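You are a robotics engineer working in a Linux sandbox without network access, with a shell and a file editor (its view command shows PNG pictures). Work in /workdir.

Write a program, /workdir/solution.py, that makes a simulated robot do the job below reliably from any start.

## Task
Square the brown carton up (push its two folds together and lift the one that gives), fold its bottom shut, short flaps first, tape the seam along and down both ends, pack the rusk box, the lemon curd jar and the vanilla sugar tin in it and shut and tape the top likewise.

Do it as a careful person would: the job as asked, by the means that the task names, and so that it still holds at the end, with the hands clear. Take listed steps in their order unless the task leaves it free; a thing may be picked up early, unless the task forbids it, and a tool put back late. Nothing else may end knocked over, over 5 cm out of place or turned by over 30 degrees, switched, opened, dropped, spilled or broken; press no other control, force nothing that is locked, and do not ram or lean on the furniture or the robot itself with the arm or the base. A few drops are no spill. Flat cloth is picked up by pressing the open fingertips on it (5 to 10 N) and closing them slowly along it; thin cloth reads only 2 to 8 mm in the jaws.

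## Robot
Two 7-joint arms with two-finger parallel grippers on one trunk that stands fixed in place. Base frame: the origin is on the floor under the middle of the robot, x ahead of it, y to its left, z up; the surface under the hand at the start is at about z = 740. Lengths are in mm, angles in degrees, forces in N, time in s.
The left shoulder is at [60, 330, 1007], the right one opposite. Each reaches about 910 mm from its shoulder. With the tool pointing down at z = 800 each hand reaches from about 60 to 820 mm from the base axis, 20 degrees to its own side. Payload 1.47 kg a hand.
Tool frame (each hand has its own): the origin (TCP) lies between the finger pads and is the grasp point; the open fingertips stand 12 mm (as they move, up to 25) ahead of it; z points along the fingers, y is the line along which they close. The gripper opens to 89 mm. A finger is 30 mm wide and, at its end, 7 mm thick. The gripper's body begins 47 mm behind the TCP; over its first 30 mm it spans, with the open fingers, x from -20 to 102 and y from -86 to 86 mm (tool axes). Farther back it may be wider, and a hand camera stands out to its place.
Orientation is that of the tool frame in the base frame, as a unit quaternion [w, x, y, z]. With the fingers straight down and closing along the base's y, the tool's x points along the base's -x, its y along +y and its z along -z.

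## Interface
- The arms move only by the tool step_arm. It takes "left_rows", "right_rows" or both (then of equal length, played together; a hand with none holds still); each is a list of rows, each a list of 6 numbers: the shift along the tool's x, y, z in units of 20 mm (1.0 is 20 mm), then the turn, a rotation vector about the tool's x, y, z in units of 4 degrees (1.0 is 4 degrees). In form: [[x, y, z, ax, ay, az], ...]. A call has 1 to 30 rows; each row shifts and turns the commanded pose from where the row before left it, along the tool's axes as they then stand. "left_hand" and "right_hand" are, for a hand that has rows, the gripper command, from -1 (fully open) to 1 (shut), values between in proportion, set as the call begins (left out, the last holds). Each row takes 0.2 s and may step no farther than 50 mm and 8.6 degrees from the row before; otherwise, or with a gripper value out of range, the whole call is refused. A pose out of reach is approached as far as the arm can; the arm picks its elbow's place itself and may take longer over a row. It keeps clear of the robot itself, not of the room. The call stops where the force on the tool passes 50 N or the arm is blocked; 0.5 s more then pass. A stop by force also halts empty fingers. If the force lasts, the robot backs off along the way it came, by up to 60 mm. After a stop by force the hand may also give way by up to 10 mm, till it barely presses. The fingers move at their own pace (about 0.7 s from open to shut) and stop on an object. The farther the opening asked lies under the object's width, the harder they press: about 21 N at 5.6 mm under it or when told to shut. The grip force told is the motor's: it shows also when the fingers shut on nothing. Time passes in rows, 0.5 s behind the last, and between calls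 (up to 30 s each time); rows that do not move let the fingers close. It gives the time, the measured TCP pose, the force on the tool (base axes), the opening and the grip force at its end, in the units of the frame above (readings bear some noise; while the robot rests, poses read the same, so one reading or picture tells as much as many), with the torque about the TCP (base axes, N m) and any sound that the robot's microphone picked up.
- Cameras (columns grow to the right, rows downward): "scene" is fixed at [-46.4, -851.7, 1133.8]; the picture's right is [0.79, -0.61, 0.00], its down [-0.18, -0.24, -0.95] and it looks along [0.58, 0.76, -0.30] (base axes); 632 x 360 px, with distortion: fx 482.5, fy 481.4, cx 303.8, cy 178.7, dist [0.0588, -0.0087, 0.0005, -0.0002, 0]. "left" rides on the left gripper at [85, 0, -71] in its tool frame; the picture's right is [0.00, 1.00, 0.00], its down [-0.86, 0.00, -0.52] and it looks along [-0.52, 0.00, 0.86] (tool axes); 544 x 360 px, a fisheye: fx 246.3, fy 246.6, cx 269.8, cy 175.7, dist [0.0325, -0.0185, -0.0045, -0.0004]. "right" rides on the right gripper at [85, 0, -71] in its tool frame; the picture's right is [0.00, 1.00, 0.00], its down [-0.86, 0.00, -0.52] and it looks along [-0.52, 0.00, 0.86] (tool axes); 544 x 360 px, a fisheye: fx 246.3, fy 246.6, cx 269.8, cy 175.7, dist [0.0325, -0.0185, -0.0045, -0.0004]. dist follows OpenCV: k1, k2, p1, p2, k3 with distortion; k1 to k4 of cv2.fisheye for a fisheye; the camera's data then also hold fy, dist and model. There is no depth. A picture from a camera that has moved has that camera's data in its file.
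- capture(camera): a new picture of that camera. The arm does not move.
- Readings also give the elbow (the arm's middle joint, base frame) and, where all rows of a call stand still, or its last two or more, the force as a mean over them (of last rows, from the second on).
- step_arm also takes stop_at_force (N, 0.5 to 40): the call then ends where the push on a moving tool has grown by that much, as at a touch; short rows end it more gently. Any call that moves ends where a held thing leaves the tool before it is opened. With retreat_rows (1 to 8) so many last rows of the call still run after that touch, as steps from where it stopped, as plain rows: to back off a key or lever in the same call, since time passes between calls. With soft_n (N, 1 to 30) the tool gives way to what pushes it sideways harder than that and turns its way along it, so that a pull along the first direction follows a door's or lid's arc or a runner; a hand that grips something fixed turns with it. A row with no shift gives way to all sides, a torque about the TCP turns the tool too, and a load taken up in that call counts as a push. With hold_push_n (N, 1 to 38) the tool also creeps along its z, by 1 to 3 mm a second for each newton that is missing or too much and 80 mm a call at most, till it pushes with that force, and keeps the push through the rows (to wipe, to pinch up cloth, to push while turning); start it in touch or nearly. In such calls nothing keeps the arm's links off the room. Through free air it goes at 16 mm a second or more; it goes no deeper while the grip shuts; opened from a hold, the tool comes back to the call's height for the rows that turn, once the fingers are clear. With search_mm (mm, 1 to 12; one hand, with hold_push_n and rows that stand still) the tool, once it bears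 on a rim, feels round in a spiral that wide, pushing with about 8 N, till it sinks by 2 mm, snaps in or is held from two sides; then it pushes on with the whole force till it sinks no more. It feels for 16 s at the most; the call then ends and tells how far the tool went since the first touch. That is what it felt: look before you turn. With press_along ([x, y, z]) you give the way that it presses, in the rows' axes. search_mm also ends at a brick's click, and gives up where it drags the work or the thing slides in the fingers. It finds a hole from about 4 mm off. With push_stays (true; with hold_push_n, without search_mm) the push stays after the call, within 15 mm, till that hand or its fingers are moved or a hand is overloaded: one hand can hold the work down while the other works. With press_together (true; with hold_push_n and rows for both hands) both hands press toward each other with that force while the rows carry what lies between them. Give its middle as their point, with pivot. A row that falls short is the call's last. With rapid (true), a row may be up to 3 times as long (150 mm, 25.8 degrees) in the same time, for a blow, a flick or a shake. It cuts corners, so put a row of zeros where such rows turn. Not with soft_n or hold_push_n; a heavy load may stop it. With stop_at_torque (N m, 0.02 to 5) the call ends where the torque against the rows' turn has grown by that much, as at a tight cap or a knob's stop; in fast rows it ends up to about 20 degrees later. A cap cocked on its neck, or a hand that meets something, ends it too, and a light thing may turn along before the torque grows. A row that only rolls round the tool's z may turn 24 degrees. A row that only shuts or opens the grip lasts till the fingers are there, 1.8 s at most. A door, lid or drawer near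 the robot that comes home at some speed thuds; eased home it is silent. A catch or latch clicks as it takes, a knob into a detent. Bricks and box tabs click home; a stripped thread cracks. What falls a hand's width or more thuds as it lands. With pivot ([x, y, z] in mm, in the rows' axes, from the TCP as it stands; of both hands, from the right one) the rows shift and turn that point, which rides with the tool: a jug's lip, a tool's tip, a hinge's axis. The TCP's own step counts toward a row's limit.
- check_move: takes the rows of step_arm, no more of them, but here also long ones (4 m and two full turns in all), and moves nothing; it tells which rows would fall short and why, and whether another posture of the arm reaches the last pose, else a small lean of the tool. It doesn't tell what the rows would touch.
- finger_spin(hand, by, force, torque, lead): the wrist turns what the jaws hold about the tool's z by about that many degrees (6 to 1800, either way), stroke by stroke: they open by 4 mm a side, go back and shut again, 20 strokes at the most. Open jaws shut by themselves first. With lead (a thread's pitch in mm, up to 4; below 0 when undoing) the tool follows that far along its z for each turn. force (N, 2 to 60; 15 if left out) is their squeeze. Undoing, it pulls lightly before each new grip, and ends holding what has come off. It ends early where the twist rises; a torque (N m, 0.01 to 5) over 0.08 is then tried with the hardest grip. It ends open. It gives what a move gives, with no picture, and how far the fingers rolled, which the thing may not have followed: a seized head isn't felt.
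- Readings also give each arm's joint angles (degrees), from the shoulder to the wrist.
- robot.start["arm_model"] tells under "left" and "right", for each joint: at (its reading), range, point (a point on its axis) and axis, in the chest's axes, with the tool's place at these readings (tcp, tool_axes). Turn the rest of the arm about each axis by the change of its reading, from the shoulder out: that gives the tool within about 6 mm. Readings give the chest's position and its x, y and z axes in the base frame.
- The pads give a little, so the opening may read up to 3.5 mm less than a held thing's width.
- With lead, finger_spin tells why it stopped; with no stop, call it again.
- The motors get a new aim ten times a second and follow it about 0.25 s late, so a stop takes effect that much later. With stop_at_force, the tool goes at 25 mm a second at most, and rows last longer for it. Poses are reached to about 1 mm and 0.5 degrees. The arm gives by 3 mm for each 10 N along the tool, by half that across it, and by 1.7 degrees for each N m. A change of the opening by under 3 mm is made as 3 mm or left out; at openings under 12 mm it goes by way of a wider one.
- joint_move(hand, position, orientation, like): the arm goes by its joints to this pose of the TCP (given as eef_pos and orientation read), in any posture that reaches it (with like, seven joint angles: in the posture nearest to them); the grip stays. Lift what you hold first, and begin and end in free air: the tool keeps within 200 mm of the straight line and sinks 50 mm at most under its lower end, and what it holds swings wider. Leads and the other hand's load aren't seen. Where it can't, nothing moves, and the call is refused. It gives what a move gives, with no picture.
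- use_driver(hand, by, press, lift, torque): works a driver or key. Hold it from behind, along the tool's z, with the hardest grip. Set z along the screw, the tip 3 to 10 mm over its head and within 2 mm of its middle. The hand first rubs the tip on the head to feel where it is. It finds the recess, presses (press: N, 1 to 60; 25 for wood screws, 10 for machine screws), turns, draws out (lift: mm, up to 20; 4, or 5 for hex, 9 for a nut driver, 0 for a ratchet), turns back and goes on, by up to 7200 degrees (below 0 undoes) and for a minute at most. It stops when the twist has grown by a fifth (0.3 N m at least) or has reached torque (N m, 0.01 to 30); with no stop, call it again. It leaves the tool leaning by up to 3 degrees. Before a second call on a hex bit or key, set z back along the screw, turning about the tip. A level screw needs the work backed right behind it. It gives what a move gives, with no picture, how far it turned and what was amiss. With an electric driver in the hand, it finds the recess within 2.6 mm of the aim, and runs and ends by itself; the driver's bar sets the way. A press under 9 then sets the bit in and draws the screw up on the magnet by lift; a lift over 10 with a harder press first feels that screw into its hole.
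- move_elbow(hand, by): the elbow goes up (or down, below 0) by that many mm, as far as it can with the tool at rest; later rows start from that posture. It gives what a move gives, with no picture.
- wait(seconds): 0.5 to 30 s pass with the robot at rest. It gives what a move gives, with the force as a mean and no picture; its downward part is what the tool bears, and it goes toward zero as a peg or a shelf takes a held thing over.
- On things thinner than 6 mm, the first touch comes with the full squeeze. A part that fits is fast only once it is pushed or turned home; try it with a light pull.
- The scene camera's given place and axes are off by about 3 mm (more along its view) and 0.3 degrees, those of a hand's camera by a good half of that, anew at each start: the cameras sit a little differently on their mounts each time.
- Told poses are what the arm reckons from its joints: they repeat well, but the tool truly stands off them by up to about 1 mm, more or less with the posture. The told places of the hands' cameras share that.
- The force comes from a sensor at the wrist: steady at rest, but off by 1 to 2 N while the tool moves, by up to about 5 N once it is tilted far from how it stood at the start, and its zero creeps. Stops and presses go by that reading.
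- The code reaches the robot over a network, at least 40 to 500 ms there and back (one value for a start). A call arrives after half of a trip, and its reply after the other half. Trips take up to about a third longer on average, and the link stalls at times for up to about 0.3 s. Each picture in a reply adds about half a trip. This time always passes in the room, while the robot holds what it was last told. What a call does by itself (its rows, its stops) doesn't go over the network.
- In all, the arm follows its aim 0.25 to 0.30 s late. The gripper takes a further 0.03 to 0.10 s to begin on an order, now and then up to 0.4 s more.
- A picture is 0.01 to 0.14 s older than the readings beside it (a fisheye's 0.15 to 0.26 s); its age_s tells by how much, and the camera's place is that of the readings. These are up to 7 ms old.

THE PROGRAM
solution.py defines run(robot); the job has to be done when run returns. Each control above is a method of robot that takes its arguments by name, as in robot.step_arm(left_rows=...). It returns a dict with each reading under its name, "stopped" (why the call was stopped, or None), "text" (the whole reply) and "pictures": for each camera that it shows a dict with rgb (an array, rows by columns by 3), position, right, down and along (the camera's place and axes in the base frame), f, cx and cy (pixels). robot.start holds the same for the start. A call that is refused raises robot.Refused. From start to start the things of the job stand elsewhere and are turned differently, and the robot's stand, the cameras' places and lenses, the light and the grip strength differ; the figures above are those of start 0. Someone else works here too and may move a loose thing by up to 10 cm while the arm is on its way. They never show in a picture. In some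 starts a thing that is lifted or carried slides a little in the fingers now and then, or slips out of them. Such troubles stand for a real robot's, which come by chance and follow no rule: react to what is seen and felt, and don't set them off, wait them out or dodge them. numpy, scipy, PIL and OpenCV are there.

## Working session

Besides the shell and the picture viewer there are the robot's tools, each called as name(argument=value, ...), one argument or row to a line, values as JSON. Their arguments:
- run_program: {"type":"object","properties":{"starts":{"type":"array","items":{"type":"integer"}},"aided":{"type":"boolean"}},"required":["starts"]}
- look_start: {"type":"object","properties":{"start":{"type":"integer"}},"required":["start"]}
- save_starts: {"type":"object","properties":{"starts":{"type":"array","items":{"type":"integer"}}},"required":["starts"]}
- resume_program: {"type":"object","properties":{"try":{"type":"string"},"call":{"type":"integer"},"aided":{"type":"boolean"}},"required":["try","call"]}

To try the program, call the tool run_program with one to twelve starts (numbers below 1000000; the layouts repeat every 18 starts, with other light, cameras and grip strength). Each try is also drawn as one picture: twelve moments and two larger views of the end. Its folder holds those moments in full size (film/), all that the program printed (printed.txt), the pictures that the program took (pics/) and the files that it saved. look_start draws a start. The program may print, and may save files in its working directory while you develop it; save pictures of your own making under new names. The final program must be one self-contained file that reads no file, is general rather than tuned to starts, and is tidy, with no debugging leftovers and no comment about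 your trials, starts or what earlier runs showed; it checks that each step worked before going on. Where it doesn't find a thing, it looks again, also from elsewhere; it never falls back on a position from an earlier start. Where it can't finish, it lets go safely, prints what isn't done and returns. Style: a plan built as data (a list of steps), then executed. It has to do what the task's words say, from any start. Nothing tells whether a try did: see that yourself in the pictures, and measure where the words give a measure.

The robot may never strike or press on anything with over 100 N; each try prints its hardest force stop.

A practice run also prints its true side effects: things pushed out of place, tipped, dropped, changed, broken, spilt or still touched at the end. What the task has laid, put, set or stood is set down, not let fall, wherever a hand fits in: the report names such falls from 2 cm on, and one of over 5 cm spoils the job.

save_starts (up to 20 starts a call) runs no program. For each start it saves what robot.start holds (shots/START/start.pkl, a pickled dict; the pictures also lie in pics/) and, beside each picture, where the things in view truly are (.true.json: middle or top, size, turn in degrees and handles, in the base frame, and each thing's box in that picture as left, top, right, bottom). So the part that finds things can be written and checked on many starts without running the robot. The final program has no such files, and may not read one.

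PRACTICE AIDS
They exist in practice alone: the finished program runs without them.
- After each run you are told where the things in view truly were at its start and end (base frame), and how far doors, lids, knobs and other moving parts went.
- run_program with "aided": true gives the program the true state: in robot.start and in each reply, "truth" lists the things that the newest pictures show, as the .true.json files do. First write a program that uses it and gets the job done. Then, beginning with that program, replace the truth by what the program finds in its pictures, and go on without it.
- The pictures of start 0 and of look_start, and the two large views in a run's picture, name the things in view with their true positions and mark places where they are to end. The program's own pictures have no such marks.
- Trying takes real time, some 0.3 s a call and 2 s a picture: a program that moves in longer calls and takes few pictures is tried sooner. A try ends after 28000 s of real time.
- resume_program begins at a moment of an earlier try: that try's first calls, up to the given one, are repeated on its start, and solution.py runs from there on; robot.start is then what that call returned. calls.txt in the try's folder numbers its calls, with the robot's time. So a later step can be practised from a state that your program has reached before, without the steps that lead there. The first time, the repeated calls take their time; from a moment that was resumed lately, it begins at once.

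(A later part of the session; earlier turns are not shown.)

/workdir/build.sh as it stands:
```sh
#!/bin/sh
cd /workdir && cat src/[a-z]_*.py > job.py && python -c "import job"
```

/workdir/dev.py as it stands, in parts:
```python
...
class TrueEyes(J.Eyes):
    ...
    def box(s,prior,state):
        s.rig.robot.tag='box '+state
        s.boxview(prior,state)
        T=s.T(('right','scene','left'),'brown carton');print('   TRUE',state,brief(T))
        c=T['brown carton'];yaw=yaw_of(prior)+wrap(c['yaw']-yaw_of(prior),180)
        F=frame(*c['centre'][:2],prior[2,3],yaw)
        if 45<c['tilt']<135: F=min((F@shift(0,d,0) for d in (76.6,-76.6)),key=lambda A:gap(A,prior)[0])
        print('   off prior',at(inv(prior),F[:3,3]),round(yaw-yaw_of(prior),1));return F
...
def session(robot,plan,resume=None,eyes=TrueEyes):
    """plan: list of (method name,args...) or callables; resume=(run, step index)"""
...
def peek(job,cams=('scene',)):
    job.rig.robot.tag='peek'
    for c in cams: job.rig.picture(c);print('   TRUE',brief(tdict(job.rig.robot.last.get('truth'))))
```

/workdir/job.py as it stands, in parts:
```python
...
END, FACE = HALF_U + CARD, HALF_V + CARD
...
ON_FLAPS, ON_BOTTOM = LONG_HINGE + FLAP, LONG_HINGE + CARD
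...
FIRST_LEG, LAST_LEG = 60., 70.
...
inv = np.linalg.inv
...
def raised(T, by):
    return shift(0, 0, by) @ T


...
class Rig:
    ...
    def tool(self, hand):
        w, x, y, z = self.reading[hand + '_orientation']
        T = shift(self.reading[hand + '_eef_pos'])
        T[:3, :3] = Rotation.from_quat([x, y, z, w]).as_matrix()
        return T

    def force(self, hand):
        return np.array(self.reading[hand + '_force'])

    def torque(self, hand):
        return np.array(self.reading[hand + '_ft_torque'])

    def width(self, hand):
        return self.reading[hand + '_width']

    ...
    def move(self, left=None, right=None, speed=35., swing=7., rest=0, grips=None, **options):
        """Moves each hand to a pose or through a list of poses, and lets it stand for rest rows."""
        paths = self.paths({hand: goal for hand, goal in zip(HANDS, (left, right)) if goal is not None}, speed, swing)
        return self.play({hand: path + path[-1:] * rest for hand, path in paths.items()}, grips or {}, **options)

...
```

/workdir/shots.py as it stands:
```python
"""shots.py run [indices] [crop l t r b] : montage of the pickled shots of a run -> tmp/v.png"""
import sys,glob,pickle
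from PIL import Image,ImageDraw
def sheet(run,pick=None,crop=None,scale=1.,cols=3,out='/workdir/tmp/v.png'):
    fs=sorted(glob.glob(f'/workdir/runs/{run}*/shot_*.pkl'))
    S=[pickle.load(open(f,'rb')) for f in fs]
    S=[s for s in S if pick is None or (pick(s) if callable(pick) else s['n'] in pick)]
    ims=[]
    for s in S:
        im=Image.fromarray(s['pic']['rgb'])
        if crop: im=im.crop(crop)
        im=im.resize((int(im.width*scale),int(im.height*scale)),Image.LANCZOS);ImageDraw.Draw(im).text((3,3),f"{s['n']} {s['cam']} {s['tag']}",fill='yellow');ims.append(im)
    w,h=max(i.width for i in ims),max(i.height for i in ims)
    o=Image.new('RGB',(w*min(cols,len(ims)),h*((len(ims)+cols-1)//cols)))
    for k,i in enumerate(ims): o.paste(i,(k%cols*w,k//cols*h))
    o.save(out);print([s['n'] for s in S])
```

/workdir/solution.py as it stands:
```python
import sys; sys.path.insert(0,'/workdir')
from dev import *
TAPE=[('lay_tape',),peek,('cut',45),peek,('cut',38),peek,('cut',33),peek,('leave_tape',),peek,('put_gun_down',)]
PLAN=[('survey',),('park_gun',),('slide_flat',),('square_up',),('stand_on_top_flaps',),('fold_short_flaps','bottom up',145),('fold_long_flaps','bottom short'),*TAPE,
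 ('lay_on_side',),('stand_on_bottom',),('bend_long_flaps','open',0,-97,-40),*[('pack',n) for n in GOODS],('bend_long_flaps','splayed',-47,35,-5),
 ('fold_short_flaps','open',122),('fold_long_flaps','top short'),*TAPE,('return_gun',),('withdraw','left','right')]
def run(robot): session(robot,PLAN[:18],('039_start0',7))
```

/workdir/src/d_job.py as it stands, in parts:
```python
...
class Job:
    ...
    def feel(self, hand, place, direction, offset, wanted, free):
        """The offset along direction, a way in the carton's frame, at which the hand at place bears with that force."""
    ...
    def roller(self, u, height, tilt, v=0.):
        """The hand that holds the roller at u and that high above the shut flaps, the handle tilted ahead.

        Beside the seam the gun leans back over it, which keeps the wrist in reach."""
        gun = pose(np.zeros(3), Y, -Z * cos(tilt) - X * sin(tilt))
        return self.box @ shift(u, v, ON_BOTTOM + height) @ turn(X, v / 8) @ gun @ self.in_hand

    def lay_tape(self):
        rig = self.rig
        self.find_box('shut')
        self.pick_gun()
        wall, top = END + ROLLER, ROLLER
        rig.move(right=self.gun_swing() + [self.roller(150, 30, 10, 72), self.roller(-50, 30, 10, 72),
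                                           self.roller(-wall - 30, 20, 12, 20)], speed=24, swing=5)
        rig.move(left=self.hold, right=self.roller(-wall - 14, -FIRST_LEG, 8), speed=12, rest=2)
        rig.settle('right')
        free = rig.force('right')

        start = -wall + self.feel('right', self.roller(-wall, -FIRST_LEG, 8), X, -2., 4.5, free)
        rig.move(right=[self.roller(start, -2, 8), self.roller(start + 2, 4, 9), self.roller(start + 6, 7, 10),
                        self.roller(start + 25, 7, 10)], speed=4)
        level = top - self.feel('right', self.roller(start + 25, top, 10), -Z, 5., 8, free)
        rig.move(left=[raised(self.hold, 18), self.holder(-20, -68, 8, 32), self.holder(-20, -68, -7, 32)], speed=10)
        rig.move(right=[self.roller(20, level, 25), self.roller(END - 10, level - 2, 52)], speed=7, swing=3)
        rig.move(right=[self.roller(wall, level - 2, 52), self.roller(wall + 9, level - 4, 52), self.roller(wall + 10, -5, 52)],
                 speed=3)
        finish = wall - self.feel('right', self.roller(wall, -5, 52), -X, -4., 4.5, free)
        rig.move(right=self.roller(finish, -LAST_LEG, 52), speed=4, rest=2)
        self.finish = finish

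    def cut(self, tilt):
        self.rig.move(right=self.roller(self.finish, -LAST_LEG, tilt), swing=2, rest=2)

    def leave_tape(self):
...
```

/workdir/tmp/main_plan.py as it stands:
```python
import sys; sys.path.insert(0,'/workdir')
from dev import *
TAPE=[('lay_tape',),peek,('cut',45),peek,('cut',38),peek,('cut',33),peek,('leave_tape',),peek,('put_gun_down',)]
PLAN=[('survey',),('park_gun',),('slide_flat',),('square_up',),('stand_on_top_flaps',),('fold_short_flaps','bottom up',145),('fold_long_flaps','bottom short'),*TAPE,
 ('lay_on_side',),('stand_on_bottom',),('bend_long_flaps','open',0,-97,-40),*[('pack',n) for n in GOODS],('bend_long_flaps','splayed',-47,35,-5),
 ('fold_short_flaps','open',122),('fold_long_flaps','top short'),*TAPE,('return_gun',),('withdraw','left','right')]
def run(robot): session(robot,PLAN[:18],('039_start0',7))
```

View /workdir/tmp/v.png

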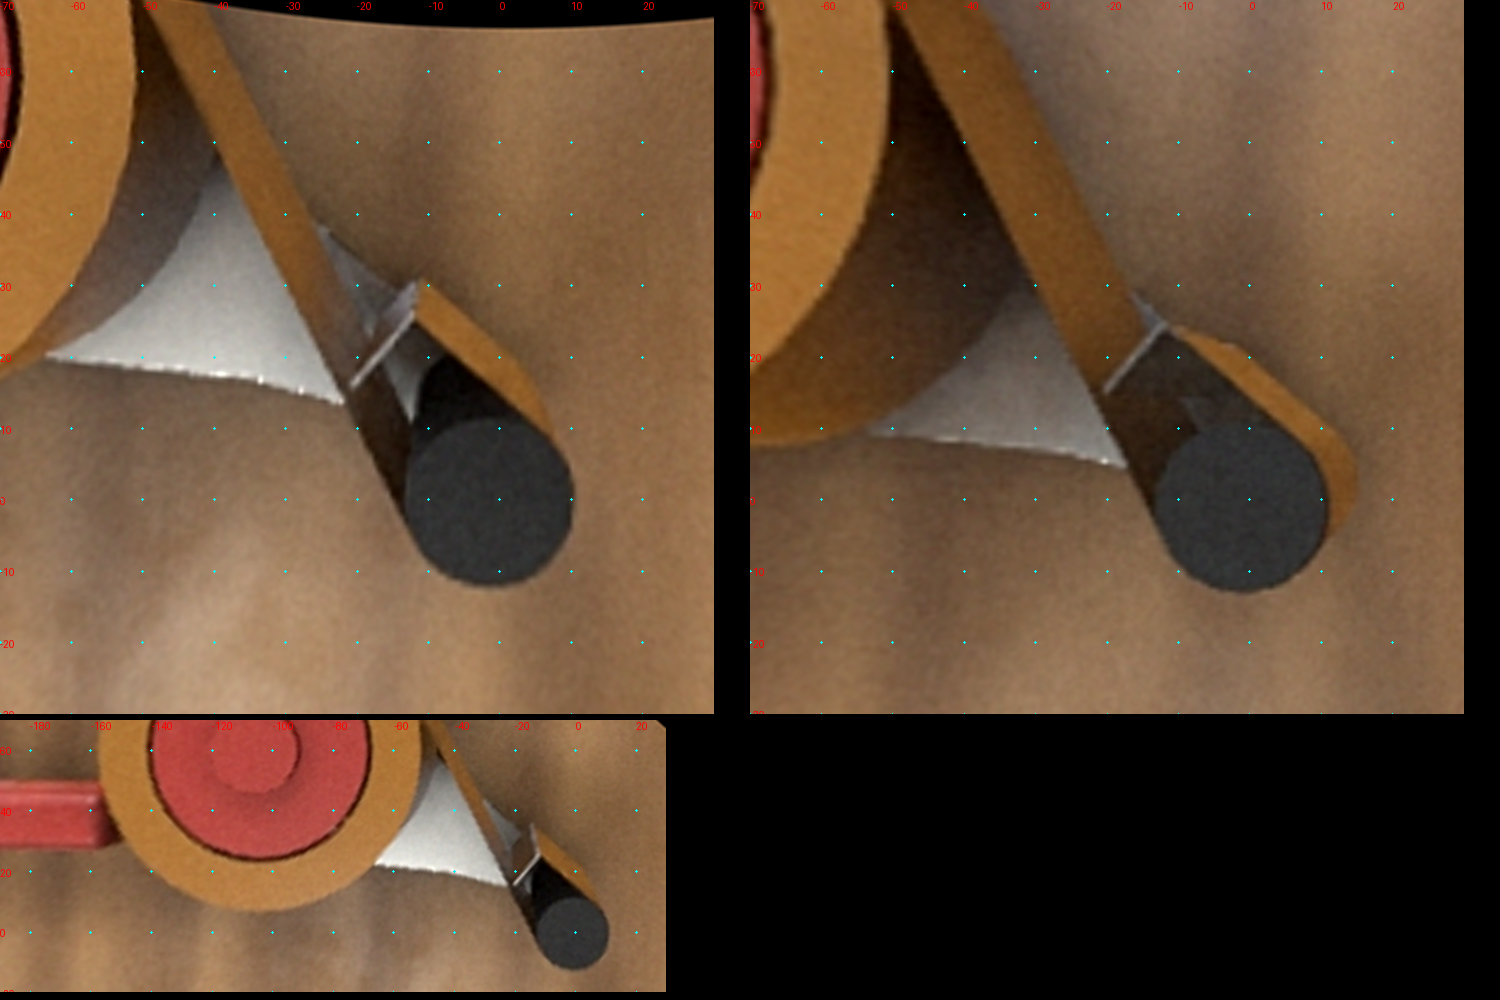

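```bash
cd /workdir; cat >> solution.py <<'E'
def probe(job):
    rig=job.rig;f=job.finish;print('finish',f)
    rig.aim['right']=job.roller(f,-5,52)
    def tell(tag):
        F=rig.force('right')-[-.6,1.3,-4.8];M=rig.torque('right');B=job.box[:3,:3].T
        G=inv(job.box)@rig.tool('right')@inv(job.in_hand)
        print('   ',tag,'F',B@F,'M',(B@M*100).round(),'roller',G[:3,3]-[END,0,ON_BOTTOM],'w',rig.width('right'))
    rig.move(right=job.roller(f+8,-5,52),speed=3,rest=2);tell('off')
    rig.move(right=job.roller(f,-5,52),speed=3,rest=2);tell('on')
    for h in (-8,-11,-14,-17,-20,-24,-28,-32):
        rig.move(right=job.roller(f,h,52),speed=2,rest=2);tell(h)
        if abs(rig.width('right')-22)>2: break
    peek(job)
def run(robot): session(robot,PLAN[:8]+[probe],('040_start0',8))
E
```

```text
(no output)
```

resume_program(
  try="040_start0",
  call=107,
  aided=true,
)

```text
start 0: the program ran to its end; ended at 276 s after 4 calls; force stops 0; side effects: carton front bottom is still touched; tape gun is still touched; picture: runs/042_start0/film.png
truly, at the start (base frame, mm): brown carton middle [399.0, -190.0, 742.0], turned -68.0 degrees; rusk box middle [342.0, 223.0, 770.0], turned 23.0 degrees; brown carton inside top [357.0, -207.0, 818.0], turned -68.0 degrees; lemon curd jar middle [363.0, 135.0, 772.0], turned 20.0 degrees; vanilla sugar tin middle [412.0, 57.0, 770.0], turned 20.0 degrees; brown carton back wall middle [455.0, -328.0, 751.0], turned to 178.0 degrees (shut 90.0, open 0.0); gift board middle [372.0, 138.0, 745.0], turned 20.0 degrees; brown carton back top flap middle [538.0, -295.0, 751.0], turned to 0.0 degrees (shut 90.0, open 0.0); brown carton back bottom flap middle [373.0, -362.0, 751.0], turned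 to 0.0 degrees (shut 90.0, open 0.0); brown carton right top flap middle [547.0, -329.0, 744.0], turned to -0.0 degrees (shut 90.0, open 0.0); brown carton right bottom flap middle [390.0, -393.0, 744.0], turned to -0.0 degrees (shut 90.0, open 0.0); carton leaflet middle [698.0, 23.0, 873.0], turned -90.0 degrees; brown carton left wall middle [385.0, -157.0, 748.0], turned to 2.0 degrees (shut 90.0, open 0.0); brown carton front top flap middle [481.0, -156.0, 742.0], turned to 0.0 degrees (shut 90.0, open 0.0); brown carton front bottom flap middle [316.0, -223.0, 742.0], turned to 0.0 degrees (shut 90.0, open 0.0); brown carton left top flap middle [464.0, -125.0, 748.0], turned to 0.0 degrees (shut 90.0, open 0.0)
truly, at the end (base frame, mm): brown carton middle [342.0, -194.0, 866.0], turned -107.0 degrees; rusk box middle [342.0, 223.0, 770.0], turned 23.0 degrees; brown carton inside top [415.0, -216.0, 911.0], turned -107.0 degrees; lemon curd jar middle [363.0, 135.0, 772.0], turned 20.0 degrees; vanilla sugar tin middle [412.0, 57.0, 770.0], turned 20.0 degrees; brown carton front bottom flap middle [379.0, -205.0, 917.0], turned to 90.1 degrees (shut 90.0, open 0.0); red tape gun middle [373.0, -371.0, 1046.0], turned 75.0 degrees; brown carton left wall middle [447.0, -112.0, 866.0], turned to 87.4 degrees (shut 90.0, open 0.0); brown carton back bottom flap middle [451.0, -233.0, 917.0], turned to 89.8 degrees (shut 90.0, open 0.0); brown carton right bottom flap middle [395.0, -290.0, 913.0], turned to 89.8 degrees (shut 90.0, open 0.0); brown carton back wall middle [487.0, -244.0, 866.0], turned to 92.6 degrees (shut 90.0, open 0.0); brown carton front top flap middle [342.0, -194.0, 778.0], turned to -0.6 degrees (shut 90.0, open 0.0); brown carton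 right wall middle [383.0, -326.0, 866.0], turned to 87.4 degrees (shut 90.0, open 0.0); brown carton back top flap middle [487.0, -244.0, 778.0], turned to 1.2 degrees (shut 90.0, open 0.0); brown carton right top flap middle [383.0, -326.0, 782.0], turned to -0.0 degrees (shut 90.0, open 0.0); gift board middle [372.0, 138.0, 745.0], turned 20.0 degrees
truly, parts that move: brown carton back wall turns from 90 (shut) to 0 (open) degrees: 178 at the start, 87.6 to 178 on the way, 92.6 at the end; brown carton back top flap turns from 90 (shut) to 0 (open) degrees: 0 at the start, 0 to 5.2 on the way, 1.2 at the end; brown carton back bottom flap turns from 90 (shut) to 0 (open) degrees: 0 at the start, 0 to 89.8 on the way, 89.8 at the end; brown carton right top flap turns from 90 (shut) to 0 (open) degrees: -0 at the start, -0 to -0 on the way, -0 at the end; brown carton right bottom flap turns from 90 (shut) to 0 (open) degrees: -0 at the start, -0 to 90 on the way, 89.8 at the end; brown carton left wall turns from 90 (shut) to 0 (open) degrees: 2 at the start, 2 to 87.4 on the way, 87.4 at the end; brown carton front top flap turns from 90 (shut) to 0 (open) degrees: 0 at the start, -3.7 to 0 on the way, -0.6 at the end; brown carton front bottom flap turns from 90 (shut) to 0 (open) degrees: 0 at the start, 0 to 90.3 on the way, 90.1 at the end
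== step 8 (resume call 108) probe
finish 117.05264644979353
  #109 t273 step5 r:[ 356 -435 1064] F[-0.3 3.2 4.5] w25 q[-14 16 -26 95 25 133 -46] 
    off F [-1.9 -0.2  9.3] M [-13. 130.  10.] roller [7.  0.2 3.7] w 25.1
  #110 t275 step5 r:[ 358 -429 1064] F[-1. 0.9 6.8] w25 q[-14 16 -26 95 25 133 -45] 
    on F [ 0.5 -0.3 11.6] M [-12. 127.  12.] roller [1.3 0.2 3.2] w 25.1
  #111 t276 step4 r:[ 358 -429 1062] F[-1.5 0.7 7.7] w26 q[-14 16 -25 96 25 133 -45] 
    -8 F [ 0.8 -0.7 12.5] M [-11. 139.  10.] roller [0.5 0.8 1.5] w 25.9
   TRUE [342.0, -194.0, 866.0] -107.0 90 bBf=90 btf=1 bw=93 fBf=90 ftf=-1 ltf=0 rBf=90 rtf=-0 rw=87
== end 9 (resume call 111)
```

```bash
cd /workdir; cp tmp/main_plan.py solution.py; python - <<'E'
p='src/d_job.py';s=open(p).read()
s=s.replace("""        rig.move(right=self.roller(finish, -LAST_LEG, 52), speed=4, rest=2)
        self.finish = finish
""","""        self.finish = finish

    def last_leg(self):
        self.rig.move(right=self.roller(self.finish, -LAST_LEG, 52), speed=4, rest=2)
""")
open(p,'w').write(s)
E
./build.sh; cat >> solution.py <<'E'
def probe(job):
    rig=job.rig;f=job.finish;print('finish',f)
    def tell(tag):
        F=rig.force('right')-[-.6,1.6,-5];M=rig.torque('right');B=job.box[:3,:3].T
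        G=inv(job.box)@rig.tool('right')@inv(job.in_hand)
        print('   ',tag,'F',B@F,'M',(B@M*100).round(),'roller',G[:3,3]-[END,0,ON_BOTTOM],'w',rig.width('right'))
    tell('on');peek(job)
    for h in (-8,-11,-14,-17,-20,-24,-28,-32,-38,-45):
        rig.move(right=job.roller(f,h,52),speed=2,rest=2);tell(h)
        if abs(rig.width('right')-22)>3: break
    peek(job)
def run(robot): session(robot,PLAN[:8]+[probe],('039_start0',7))
E
```

```text
(no output)
```

resume_program(
  try="039_start0",
  call=78,
  aided=true,
)

```text
start 0: the program ran to its end; ended at 285 s after 39 calls; force stops 0; side effects: carton front bottom is still touched; tape gun is still touched; picture: runs/043_start0/film.png
truly, at the start (base frame, mm): brown carton middle [399.0, -190.0, 742.0], turned -68.0 degrees; rusk box middle [342.0, 223.0, 770.0], turned 23.0 degrees; brown carton inside top [357.0, -207.0, 818.0], turned -68.0 degrees; lemon curd jar middle [363.0, 135.0, 772.0], turned 20.0 degrees; vanilla sugar tin middle [412.0, 57.0, 770.0], turned 20.0 degrees; brown carton back wall middle [455.0, -328.0, 751.0], turned to 178.0 degrees (shut 90.0, open 0.0); gift board middle [372.0, 138.0, 745.0], turned 20.0 degrees; brown carton back top flap middle [538.0, -295.0, 751.0], turned to 0.0 degrees (shut 90.0, open 0.0); brown carton back bottom flap middle [373.0, -362.0, 751.0], turned to 0.0 degrees (shut 90.0, open 0.0); brown carton right top flap middle [547.0, -329.0, 744.0], turned to -0.0 degrees (shut 90.0, open 0.0); brown carton right bottom flap middle [390.0, -393.0, 744.0], turned to -0.0 degrees (shut 90.0, open 0.0); carton leaflet middle [698.0, 23.0, 873.0], turned -90.0 degrees; brown carton left wall middle [385.0, -157.0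, 748.0], turned to 2.0 degrees (shut 90.0, open 0.0); brown carton front top flap middle [481.0, -156.0, 742.0], turned to 0.0 degrees (shut 90.0, open 0.0); brown carton front bottom flap middle [316.0, -223.0, 742.0], turned to 0.0 degrees (shut 90.0, open 0.0); brown carton left top flap middle [464.0, -125.0, 748.0], turned to 0.0 degrees (shut 90.0, open 0.0)
truly, at the end (base frame, mm): brown carton middle [353.0, -157.0, 866.0], turned -104.0 degrees; rusk box middle [342.0, 223.0, 770.0], turned 23.0 degrees; brown carton inside top [428.0, -176.0, 911.0], turned -104.0 degrees; lemon curd jar middle [363.0, 135.0, 772.0], turned 20.0 degrees; vanilla sugar tin middle [412.0, 57.0, 770.0], turned 20.0 degrees; brown carton front bottom flap middle [391.0, -166.0, 917.0], turned to 90.3 degrees (shut 90.0, open 0.0); red tape gun middle [370.0, -389.0, 1023.0], turned 73.0 degrees; brown carton back bottom flap middle [467.0, -179.0, 917.0], turned to 90.1 degrees (shut 90.0, open 0.0); brown carton right bottom flap middle [409.0, -244.0, 913.0], turned to 90.0 degrees (shut 90.0, open 0.0); brown carton right wall middle [402.0, -281.0, 866.0], turned to 92.4 degrees (shut 90.0, open 0.0); brown carton back wall middle [504.0, -188.0, 866.0], turned to 87.6 degrees (shut 90.0, open 0.0); brown carton front top flap middle [352.0, -157.0, 778.0], turned to -1.7 degrees (shut 90.0, open 0.0); brown carton left top flap middle [456.0, -64.0, 781.0], turned to 0.0 degrees (shut 90.0, open 0.0); brown carton right top flap middle [401.0, -281.0, 781.0], turned to -0.0 degrees (shut 90.0, open 0.0); gift board middle [372.0, 138.0, 745.0], turned 20.0 degrees; carton leaflet middle [698.0, 23.0, 873.0], turned -90.0 degrees
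truly, parts that move: brown carton back wall turns from 90 (shut) to 0 (open) degrees: 178 at the start, 87.6 to 178 on the way, 87.6 at the end; brown carton back top flap turns from 90 (shut) to 0 (open) degrees: 0 at the start, 0 to 5 on the way, 3.4 at the end; brown carton back bottom flap turns from 90 (shut) to 0 (open) degrees: 0 at the start, 0 to 90.2 on the way, 90.1 at the end; brown carton right top flap turns from 90 (shut) to 0 (open) degrees: -0 at the start, -0 to -0 on the way, -0 at the end; brown carton right bottom flap turns from 90 (shut) to 0 (open) degrees: -0 at the start, -0 to 90 on the way, 90 at the end; brown carton left wall turns from 90 (shut) to 0 (open) degrees: 2 at the start, 2 to 92.4 on the way, 92.4 at the end; brown carton front top flap turns from 90 (shut) to 0 (open) degrees: 0 at the start, -3.7 to 0 on the way, -1.7 at the end; brown carton front bottom flap turns from 90 (shut) to 0 (open) degrees: 0 at the start, 0 to 90.3 on the way, 90.3 at the end
-14 16 -25 95 23 133 -44] 
  #101 t264 step3 r:[ 355 -437 1062] F[-0.9 2.1 -5.2] w22 q[-14 16 -25 95 24 132 -44] 
  #102 t265 step3 r:[ 355 -434 1062] F[-1.1 2. -5. ] w22 q[-14 15 -25 95 24 132 -43] 
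  #103 t266 step3 r:[ 356 -431 1062] F[-1.1 0.4 -4.8] w22 q[-14 15 -25 96 24 132 -43] 
  #104 t268 step3 r:[ 357 -430 1063] F[-1. -0.6 -4.7] w22 q[-13 15 -25 96 24 132 -42] 
  #105 t269 step3 r:[ 357 -430 1063] F[-2. -2.6 -3. ] w22 q[-13 15 -25 96 24 132 -42] 
== step 8 (resume call 105) probe
finish 116.67083971501552
    on F [ 4.4 -0.3  2. ] M [ -5. -83.  16.] roller [10.2 -0.5 -6.2] w 21.9
   TRUE [351.0, -167.0, 866.0] -105.0 90 bBf=90 btf=4 bw=88 fBf=90 ftf=-2 ltf=0 rBf=90 rtf=-0 rw=92
  #107 t271 step4 r:[ 357 -430 1062] F[-2.6 -4.6 0.6] w22 q[-13 15 -25 96 24 132 -42] 
    -8 F [ 6.5 -0.3  5.6] M [-10. -56.  13.] roller [ 9.9 -0.5 -6.3] w 21.9
  #108 t272 step4 r:[ 356 -431 1061] F[-2.9 -8.1 5.8] w22 q[-14 15 -25 96 24 132 -43] 
    -11 F [10.   0.3 10.8] M [-15. -28.  13.] roller [10.1 -0.7 -6.4] w 21.9
  #109 t274 step4 r:[ 356 -433 1059] F[ -3.7 -10.9 10.7] w22 q[-14 16 -25 96 24 132 -44] 
    -14 F [12.9  0.2 15.7] M [-23.  -6.  19.] roller [10.1 -0.9 -6.8] w 21.9
  #110 t275 step4 r:[ 356 -434 1057] F[ -3.9 -13.6 13.8] w22 q[-14 16 -25 96 24 132 -44] 
    -17 F [15.5  0.7 18.8] M [-27.   5.  21.] roller [11.4 -0.7 -8.3] w 21.9
  #111 t276 step4 r:[ 356 -436 1055] F[ -4.9 -15.7 16.5] w22 q[-14 16 -25 96 24 132 -44] 
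    -20 F [17.8  0.3 21.5] M [-36.  22.  23.] roller [12.  -0.7 -9.7] w 21.9
  #112 t278 step4 r:[ 356 -436 1052] F[ -5. -16.6 19.3] w22 q[-14 16 -25 96 24 132 -45] 
    -24 F [18.7  0.5 24.3] M [-35.  54.  19.] roller [ 10.8  -0.5 -11.2] w 21.9
  #113 t280 step4 r:[ 356 -436 1048] F[ -4.5 -17.1 20.3] w23 q[-14 17 -25 96 24 131 -45] 
    -28 F [19.1  1.1 25.3] M [-31.  67.  18.] roller [ 10.2   0.4 -14.6] w 22.7
  #114 t281 step4 r:[ 356 -438 1046] F[ -5.5 -20. 23.9] w23 q[-15 17 -25 96 24 131 -46] 
    -32 F [22.1  0.9 28.9] M [-42.  99.  27.] roller [ 10.4   0.4 -15.5] w 23.2
  #115 t283 step5 r:[ 354 -439 1042] F[ -5.4 -24.5 29.3] w24 q[-15 18 -25 97 24 131 -47] 
    -38 F [26.5  2.1 34.3] M [-48. 143.  18.] roller [ 10.8   0.6 -17.6] w 23.5
  #116 t284 step6 r:[ 355 -438 1034] F[ -5.5 -21.4 27.1] w26 q[-15 18 -25 98 24 130 -48] 
    -45 F [23.5  1.2 32.1] M [-30. 174.  16.] roller [  7.6   1.  -24.3] w 25.7
   TRUE [353.0, -157.0, 866.0] -104.0 90 bBf=90 btf=3 bw=88 fBf=90 ftf=-2 ltf=0 rBf=90 rtf=-0 rw=92
== end 9 (resume call 116)
```

```bash
cd /workdir
python - <<'E'
p='src/d_job.py';s=open(p).read()
s=s.replace("self.roller(wall + 9, level - 4, 52), self.roller(wall + 10, -5, 52)]","self.roller(wall + 5, level - 6, 52), self.roller(wall + 4, -22, 52)]")
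s=s.replace("self.feel('right', self.roller(wall, -5, 52), -X, -4., 4.5, free)","self.feel('right', self.roller(wall, -22, 52), -X, 0., 4.5, free)")
open(p,'w').write(s)
p='tmp/main_plan.py';s=open(p).read()
s=s.replace("('lay_tape',),peek,","('lay_tape',),peek,('last_leg',),peek,").replace("PLAN[:18]","PLAN[:20]")
open(p,'w').write(s)
E
cp tmp/main_plan.py solution.py; ./build.sh; cat solution.py
```

```text
import sys; sys.path.insert(0,'/workdir')
from dev import *
TAPE=[('lay_tape',),peek,('last_leg',),peek,('cut',45),peek,('cut',38),peek,('cut',33),peek,('leave_tape',),peek,('put_gun_down',)]
PLAN=[('survey',),('park_gun',),('slide_flat',),('square_up',),('stand_on_top_flaps',),('fold_short_flaps','bottom up',145),('fold_long_flaps','bottom short'),*TAPE,
 ('lay_on_side',),('stand_on_bottom',),('bend_long_flaps','open',0,-97,-40),*[('pack',n) for n in GOODS],('bend_long_flaps','splayed',-47,35,-5),
 ('fold_short_flaps','open',122),('fold_long_flaps','top short'),*TAPE,('return_gun',),('withdraw','left','right')]
def run(robot): session(robot,PLAN[:20],('039_start0',7))
```

resume_program(
  try="039_start0",
  call=78,
  aided=true,
)

```text
start 0: the program ran to its end; ended at 283 s after 39 calls; force stops 0; side effects: tape gun is still touched; picture: runs/044_start0/film.png
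truly, at the start (base frame, mm): brown carton middle [399.0, -190.0, 742.0], turned -68.0 degrees; rusk box middle [342.0, 223.0, 770.0], turned 23.0 degrees; brown carton inside top [357.0, -207.0, 818.0], turned -68.0 degrees; lemon curd jar middle [363.0, 135.0, 772.0], turned 20.0 degrees; vanilla sugar tin middle [412.0, 57.0, 770.0], turned 20.0 degrees; brown carton back wall middle [455.0, -328.0, 751.0], turned to 178.0 degrees (shut 90.0, open 0.0); gift board middle [372.0, 138.0, 745.0], turned 20.0 degrees; brown carton back top flap middle [538.0, -295.0, 751.0], turned to 0.0 degrees (shut 90.0, open 0.0); brown carton back bottom flap middle [373.0, -362.0, 751.0], turned to 0.0 degrees (shut 90.0, open 0.0); brown carton right top flap middle [547.0, -329.0, 744.0], turned to -0.0 degrees (shut 90.0, open 0.0); brown carton right bottom flap middle [390.0, -393.0, 744.0], turned to -0.0 degrees (shut 90.0, open 0.0); carton leaflet middle [698.0, 23.0, 873.0], turned -90.0 degrees; brown carton left wall middle [385.0, -157.0, 748.0], turned to 2.0 degrees (shut 90.0, open 0.0); brown carton front top flap middle [481.0, -156.0, 742.0], turned to 0.0 degrees (shut 90.0, open 0.0); brown carton front bottom flap middle [316.0, -223.0, 742.0], turned to 0.0 degrees (shut 90.0, open 0.0); brown carton left top flap middle [464.0, -125.0, 748.0], turned to 0.0 degrees (shut 90.0, open 0.0)
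truly, at the end (base frame, mm): brown carton middle [313.0, -417.0, 866.0], turned -117.0 degrees; rusk box middle [342.0, 223.0, 770.0], turned 23.0 degrees; brown carton inside top [382.0, -452.0, 911.0], turned -117.0 degrees; lemon curd jar middle [363.0, 135.0, 772.0], turned 20.0 degrees; vanilla sugar tin middle [412.0, 57.0, 770.0], turned 20.0 degrees; red tape gun middle [383.0, -341.0, 1016.0], turned 76.0 degrees; brown carton front bottom flap middle [340.0, -431.0, 940.0], turned to 52.6 degrees (shut 90.0, open 0.0); brown carton back bottom flap middle [424.0, -473.0, 941.0], turned to 50.7 degrees (shut 90.0, open 0.0); brown carton left bottom flap middle [415.0, -386.0, 915.0], turned to 87.1 degrees (shut 90.0, open 0.0); brown carton right bottom flap middle [349.0, -517.0, 915.0], turned to 87.2 degrees (shut 90.0, open 0.0); brown carton left wall middle [432.0, -352.0, 866.0], turned to 89.9 degrees (shut 90.0, open 0.0); brown carton back wall middle [450.0, -486.0, 866.0], turned to 90.1 degrees (shut 90.0, open 0.0); brown carton right wall middle [332.0, -552.0, 866.0], turned to 89.9 degrees (shut 90.0, open 0.0); brown carton left top flap middle [432.0, -352.0, 782.0], turned to 0.0 degrees (shut 90.0, open 0.0); brown carton front top flap middle [313.0, -417.0, 778.0], turned to -0.3 degrees (shut 90.0, open 0.0); brown carton back top flap middle [450.0, -486.0, 778.0], turned to 1.1 degrees (shut 90.0, open 0.0)
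truly, parts that move: brown carton back wall turns from 90 (shut) to 0 (open) degrees: 178 at the start, 87.6 to 178 on the way, 90.1 at the end; brown carton back top flap turns from 90 (shut) to 0 (open) degrees: 0 at the start, 0 to 5 on the way, 1.1 at the end; brown carton back bottom flap turns from 90 (shut) to 0 (open) degrees: 0 at the start, 0 to 87.3 on the way, 50.7 at the end; brown carton right top flap turns from 90 (shut) to 0 (open) degrees: -0 at the start, -0 to -0 on the way, 0 at the end; brown carton right bottom flap turns from 90 (shut) to 0 (open) degrees: -0 at the start, -0 to 90 on the way, 87.2 at the end; brown carton left wall turns from 90 (shut) to 0 (open) degrees: 2 at the start, 2 to 92.4 on the way, 89.9 at the end; brown carton front top flap turns from 90 (shut) to 0 (open) degrees: 0 at the start, -3.7 to 0.4 on the way, -0.3 at the end; brown carton front bottom flap turns from 90 (shut) to 0 (open) degrees: 0 at the start, 0 to 90.3 on the way, 52.6 at the end
 q[ 24 27 -7 71 33 115 33] 
  #91 t234 step3 r:[ 458 -56 1058] F[ 0.6 3.4 -4.5] w22 q[ 24 27 -7 72 33 115 33] 
  #92 t235 step3 r:[ 457 -58 1058] F[ 0.6 3.6 -4.6] w22 q[ 24 26 -7 72 33 115 32] 
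  #93 t236 step3 r:[ 457 -59 1058] F[ 0.7 3.9 -4.7] w22 q[ 24 26 -7 73 33 115 32] 
  #94 t238 step3 r:[ 457 -60 1058] F[ 0.7 3.5 -5. ] w22 q[ 24 26 -7 73 33 115 32] 
  #95 t239 step3 r:[ 457 -61 1058] F[ 0.9 4.7 -4.4] w22 q[ 24 26 -7 73 33 115 32] 
  #96 t245 step26 r:[ 448 -90 1127] F[ 1.3 8. -2.9] w24 q[ 19 23 -7 67 35 124 32] 
  #97 t246 step3 r:[ 448 -90 1127] F[ 1.5 8.1 -2.8] w24 q[ 19 23 -7 67 35 124 32] 
  #98 t248 step3 r:[ 448 -90 1127] F[0.8 6.8 3.3] w24 q[ 19 23 -7 67 35 123 32] 
  #99 t251 step12 l:[ 366 -148 951] F[ 0.3 2.9 16.6] w0 q[ 57 7 6 119 -42 38 -101] 
   ! hands 63 at row 10/49 gun-left 14 at 16
  #100 t258 step30 r:[ 396 -293 1104] F[-0.6 1.6 -4.8] w22 q[ 3 6 -17 95 28 124 -7] 
  #101 t262 step19 r:[ 364 -414 1070] F[-0.8 2.4 -4. ] w22 q[-12 14 -24 96 26 132 -40] 
  #102 t266 step18 r:[ 357 -439 1046] F[-0.3 3.8 1.1] w22 q[-15 17 -25 96 24 131 -46] 
  #103 t268 step4 r:[ 358 -435 1046] F[-0.6 3.4 -1. ] w22 q[-14 17 -25 96 24 130 -45] 
  #104 t269 step3 r:[ 358 -433 1045] F[-1.2 3. -2.9] w22 q[-14 16 -25 97 24 130 -44] 
  #105 t270 step3 r:[ 360 -430 1045] F[-1. 2.5 -4.8] w22 q[-13 16 -24 97 24 130 -44] 
  #106 t272 step3 r:[ 360 -427 1045] F[-0.6 1.8 -4. ] w22 q[-13 16 -24 97 24 129 -43] 
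  #107 t273 step3 r:[ 361 -424 1045] F[-0.7 2.4 -4.7] w22 q[-13 16 -24 98 24 129 -43] 
  #108 t274 step3 r:[ 362 -421 1044] F[-1.1 2.1 -4.7] w22 q[-13 15 -24 98 24 129 -42] 
  #109 t276 step3 r:[ 362 -418 1045] F[-0.8 2.4 -4.5] w22 q[-12 15 -24 98 25 129 -42] 
  #110 t277 step3 r:[ 364 -415 1045] F[-0.9 2.5 -4.9] w22 q[-12 15 -24 99 25 128 -42] 
  #111 t278 step3 r:[ 364 -413 1045] F[-0.9 2.1 -4.6] w22 q[-12 14 -24 99 25 128 -41] 
  #112 t279 step3 r:[ 365 -409 1045] F[-1.1 2.2 -5. ] w22 q[-12 14 -24 99 26 128 -41] 
  #113 t281 step3 r:[ 366 -406 1045] F[-1.1 2.2 -4.7] w22 q[-11 14 -24 100 26 128 -41] 
  #114 t282 step3 r:[ 367 -403 1045] F[-0.7 2. -5. ] w22 q[-11 14 -23 100 26 128 -40] 
TROUBLE the right hand does not find the carton
   TRUE [313.0, -417.0, 866.0] -117.0 90 bBf=51 btf=1 bw=90 fBf=53 ftf=-0 lBf=87 ltf=0 lw=90 rBf=87 rtf=0 rw=90
   TRUE [313.0, -417.0, 866.0] -117.0 90 bBf=51 btf=1 bw=90 fBf=53 ftf=-0 lBf=87 ltf=0 lw=90 rBf=87 rtf=0 rw=90
   TRUE [313.0, -417.0, 866.0] -117.0 90 bBf=51 btf=1 bw=90 fBf=53 ftf=-0 lBf=87 ltf=0 lw=90 rBf=87 rw=90
```

```bash
cd /workdir
python - <<'E'
p='src/d_job.py';s=open(p).read()
a=s.index("        rig.move(right=[self.roller(start, -2, 8)");b=s.index("        rig.move(left=[raised(self.hold, 18)")
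s=s[:a]+"""        rig.move(right=[self.roller(start, 19, 8), self.roller(-END + 8, 19, 10), self.roller(-END + 10, 9, 10)], speed=4)
        level = top - self.feel('right', self.roller(-END + 12, top, 10), -Z, 5., 8, free)
"""+s[b:]
open(p,'w').write(s)
p='tmp/main_plan.py';s=open(p).read()
s=s.replace("('leave_tape',),peek,","('leave_tape',),lambda j:peek(j,('scene','left')),")
open(p,'w').write(s)
E
cp tmp/main_plan.py solution.py; ./build.sh
```

```text
(no output)
```

resume_program(
  try="039_start0",
  call=78,
  aided=true,
)

```text
start 0: the program ran to its end; ended at 303 s after 48 calls; force stops 0; side effects: none; picture: runs/045_start0/film.png
truly, at the start (base frame, mm): brown carton middle [399.0, -190.0, 742.0], turned -68.0 degrees; rusk box middle [342.0, 223.0, 770.0], turned 23.0 degrees; brown carton inside top [357.0, -207.0, 818.0], turned -68.0 degrees; lemon curd jar middle [363.0, 135.0, 772.0], turned 20.0 degrees; vanilla sugar tin middle [412.0, 57.0, 770.0], turned 20.0 degrees; brown carton back wall middle [455.0, -328.0, 751.0], turned to 178.0 degrees (shut 90.0, open 0.0); gift board middle [372.0, 138.0, 745.0], turned 20.0 degrees; brown carton back top flap middle [538.0, -295.0, 751.0], turned to 0.0 degrees (shut 90.0, open 0.0); brown carton back bottom flap middle [373.0, -362.0, 751.0], turned to 0.0 degrees (shut 90.0, open 0.0); brown carton right top flap middle [547.0, -329.0, 744.0], turned to -0.0 degrees (shut 90.0, open 0.0); brown carton right bottom flap middle [390.0, -393.0, 744.0], turned to -0.0 degrees (shut 90.0, open 0.0); carton leaflet middle [698.0, 23.0, 873.0], turned -90.0 degrees; brown carton left wall middle [385.0, -157.0, 748.0], turned to 2.0 degrees (shut 90.0, open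 0.0); brown carton front top flap middle [481.0, -156.0, 742.0], turned to 0.0 degrees (shut 90.0, open 0.0); brown carton front bottom flap middle [316.0, -223.0, 742.0], turned to 0.0 degrees (shut 90.0, open 0.0); brown carton left top flap middle [464.0, -125.0, 748.0], turned to 0.0 degrees (shut 90.0, open 0.0)
truly, at the end (base frame, mm): brown carton middle [350.0, -164.0, 866.0], turned -104.0 degrees; rusk box middle [342.0, 223.0, 770.0], turned 23.0 degrees; brown carton inside top [424.0, -183.0, 911.0], turned -104.0 degrees; lemon curd jar middle [363.0, 135.0, 772.0], turned 20.0 degrees; vanilla sugar tin middle [412.0, 57.0, 770.0], turned 20.0 degrees; red tape gun middle [702.0, -555.0, 769.0], turned 5.0 degrees; brown carton left bottom flap middle [445.0, -109.0, 913.0], turned to 90.0 degrees (shut 90.0, open 0.0); brown carton left wall middle [453.0, -72.0, 866.0], turned to 92.4 degrees (shut 90.0, open 0.0); brown carton front bottom flap middle [387.0, -174.0, 917.0], turned to 90.3 degrees (shut 90.0, open 0.0); brown carton back bottom flap middle [463.0, -187.0, 917.0], turned to 90.1 degrees (shut 90.0, open 0.0); checked napkin middle [525.0, -794.0, 758.0], its own corners [[562.0, -761.0, 741.0], [621.0, -852.0, 741.0], [537.0, -891.0, 741.0], [395.0, -685.0, 741.0]], 28% lying open; brown carton right bottom flap middle [405.0, -251.0, 913.0], turned to 90.0 degrees (shut 90.0, open 0.0); brown carton back wall middle [500.0, -196.0, 866.0], turned to 87.6 degrees (shut 90.0, open 0.0); brown carton left top flap middle [453.0, -72.0, 782.0], turned to 0.0 degrees (shut 90.0, open 0.0); brown carton front top flap middle [350.0, -164.0, 778.0], turned to 0.2 degrees (shut 90.0, open 0.0); brown carton right wall middle [397.0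, -289.0, 866.0], turned to 92.4 degrees (shut 90.0, open 0.0)
truly, parts that move: brown carton back wall turns from 90 (shut) to 0 (open) degrees: 178 at the start, 87.6 to 178 on the way, 87.6 at the end; brown carton back top flap turns from 90 (shut) to 0 (open) degrees: 0 at the start, 0 to 5 on the way, 1.2 at the end; brown carton back bottom flap turns from 90 (shut) to 0 (open) degrees: 0 at the start, 0 to 90.2 on the way, 90.1 at the end; brown carton right top flap turns from 90 (shut) to 0 (open) degrees: -0 at the start, -0 to -0 on the way, -0 at the end; brown carton right bottom flap turns from 90 (shut) to 0 (open) degrees: -0 at the start, -0 to 90 on the way, 90 at the end; brown carton left wall turns from 90 (shut) to 0 (open) degrees: 2 at the start, 2 to 92.4 on the way, 92.4 at the end; brown carton front top flap turns from 90 (shut) to 0 (open) degrees: 0 at the start, -3.7 to 0.2 on the way, 0.2 at the end; brown carton front bottom flap turns from 90 (shut) to 0 (open) degrees: 0 at the start, 0 to 90.3 on the way, 90.3 at the end
9 -44] 
  #106 t272 step3 r:[ 356 -430 1045] F[-1.9 -2.5 -4. ] w22 q[-12 15 -26 98 23 129 -43] 
== step 8 (resume call 106) peek
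   TRUE [351.0, -166.0, 866.0] -105.0 90 bBf=90 btf=4 bw=88 fBf=90 ftf=-2 ltf=0 rBf=90 rtf=-0 rw=92
== step 9 (resume call 106) ('last_leg',)
  #108 t275 step14 r:[ 356 -430 998] F[-1.6 -3.2 -3.2] w22 q[ -9 18 -29 103 23 123 -47] 
== step 10 (resume call 108) peek
   TRUE [351.0, -166.0, 866.0] -105.0 90 bBf=90 btf=4 bw=88 fBf=90 ftf=-2 ltf=0 rBf=90 rtf=-0 rw=92
== step 11 (resume call 108) ('cut', 45)
  #110 t277 step6 r:[ 361 -411 1012] F[-1.7 -2.3 -4.8] w22 q[ -5 13 -28 104 22 121 -38] 
== step 12 (resume call 110) peek
   TRUE [351.0, -166.0, 866.0] -105.0 90 bBf=90 btf=4 bw=88 fBf=90 ftf=-2 ltf=0 rBf=90 rtf=-0 rw=92
== step 13 (resume call 110) ('cut', 38)
  #112 t279 step6 r:[ 367 -396 1028] F[ -3.3 -10.8 0.2] w22 q[ -2 10 -27 103 20 120 -29] 
== step 14 (resume call 112) peek
   TRUE [352.0, -165.0, 866.0] -105.0 90 bBf=90 btf=3 bw=88 fBf=90 ftf=-2 ltf=0 rBf=90 rtf=-0 rw=92
== step 15 (resume call 112) ('cut', 33)
  #114 t281 step5 r:[ 371 -382 1038] F[ -3.4 -15.4 7.2] w23 q[ 0 8 -26 103 19 120 -22] 
== step 16 (resume call 114) peek
   TRUE [352.0, -164.0, 866.0] -104.0 90 bBf=90 btf=3 bw=88 fBf=90 ftf=-2 ltf=0 rBf=90 rtf=-0 rw=92
== step 17 (resume call 114) ('leave_tape',)
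  #116 t287 step22 r:[ 365 -397 1116] F[-0.2 1.2 -5. ] w22 q[ 1 6 -25 89 13 131 -13] 
  #117 t289 step10 l:[ 402 -23 1055] F[-0.6 -0.3 -1.1] w0 q[ 51 -13 0 123 -19 50 -134] 
== step 18 (resume call 117) <lambda>
   TRUE [350.0, -164.0, 866.0] -104.0 90 bBf=90 btf=1 bw=88 fBf=90 ftf=0 ltf=0 rBf=90 rtf=-0 rw=92
   TRUE [350.0, -164.0, 866.0] -104.0 90 bBf=90 btf=1 bw=88 fBf=90 ftf=0 lBf=90 ltf=0 lw=92 rBf=90 rw=92
== step 19 (resume call 117) ('put_gun_down',)
  #120 t297 step30 r:[ 645 -576 837] F[-0.5 0.8 -4.1] w22 q[ -19 28 -6 112 96 22 -115] 
  #121 t298 step2 r:[ 645 -576 797] F[ 0.4 -0.5 1.8] w22 q[ -19 33 -6 109 105 23 -124] 
  #122 t300 step7 r:[ 650 -577 789] F[-4.8 2.6 25.5] w22 q[ -20 35 -6 108 108 25 -129] 
  #123 t302 step1 r:[ 650 -577 789] F[-0.4 0.7 -0.2] w44 q[ -20 35 -6 108 108 25 -128] 
TROUBLE the right hand fell short by 22 mm and 1 degrees
   TRUE [350.0, -164.0, 866.0] -104.0 90 bBf=90 bw=88 fBf=90 ftf=0 lBf=90 ltf=0 lw=92 rBf=90 rw=92
   TRUE [350.0, -164.0, 866.0] -104.0 90 bBf=90 bw=88 fBf=90 ftf=0 lBf=90 ltf=0 lw=92 rBf=90 rw=92
   TRUE [350.0, -164.0, 866.0] -104.0 90 bBf=90 bw=88 fBf=90 ftf=0 lBf=90 ltf=0 lw=92 rBf=90 rw=92
```

```bash
cd /workdir; python -c "
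import shots;shots.sheet('045',(107,109,111,113,115,118),(200,60,440,300),2.1)
shots.sheet('045',(119,124,126),None,1.2,2,'/workdir/tmp/w.png')"; sed -n 12,28p runs/045_start0/printed.txt | sed 's/q\[[^]]*\]//g'
```

```text
[107, 109, 111, 113, 115, 118]
[119, 124, 126]
  #88 t227 step13 r:[ 469 -46 1137] F[ 0. 1.2 -4.8] w22  
  #89 t230 step9 l:[ 418 -193 948] F[-2. 2.6 11.4] w0  r:[ 457 -45 1057] F[-0.2 1.3 -4.7] w22  
  #90 t232 step6 r:[ 457 -55 1059] F[ 0.2 1.8 -5.1] w22  
  #91 t233 step3 r:[ 457 -57 1058] F[ 0.4 3.1 -4.9] w22  
  #92 t234 step3 r:[ 457 -58 1058] F[ 0.7 3.8 -5.1] w22  
  #93 t235 step3 r:[ 457 -59 1058] F[ 0.4 4.4 -4.5] w22  
  #94 t237 step3 r:[ 456 -60 1058] F[ 1.3 4.9 -5.1] w22  
  #95 t243 step29 r:[ 449 -85 1129] F[-0.5 1.7 2.5] w22  
  #96 t244 step3 r:[ 448 -87 1129] F[-0.2 2.3 6.4] w22  
  #97 t246 step3 r:[ 448 -87 1129] F[0. 2.4 2.7] w22  
  #98 t249 step12 l:[ 365 -147 948] F[-1.2 4.2 11.5] w0  
   ! hands 66 at row 12/50 gun-left 14 at 22
  #99 t256 step30 r:[ 395 -286 1114] F[-0.1 2.6 5.9] w22  
  #100 t260 step20 r:[ 360 -413 1074] F[-1.2 2.1 -0.1] w22  
  #101 t265 step20 r:[ 353 -439 1044] F[-1. 1.8 -5.2] w22  
  #102 t266 step4 r:[ 354 -435 1045] F[-0.7 2. -5.2] w22  
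  #103 t268 step3 r:[ 356 -432 1045] F[-1.3 0.2 -4.3] w22  
```

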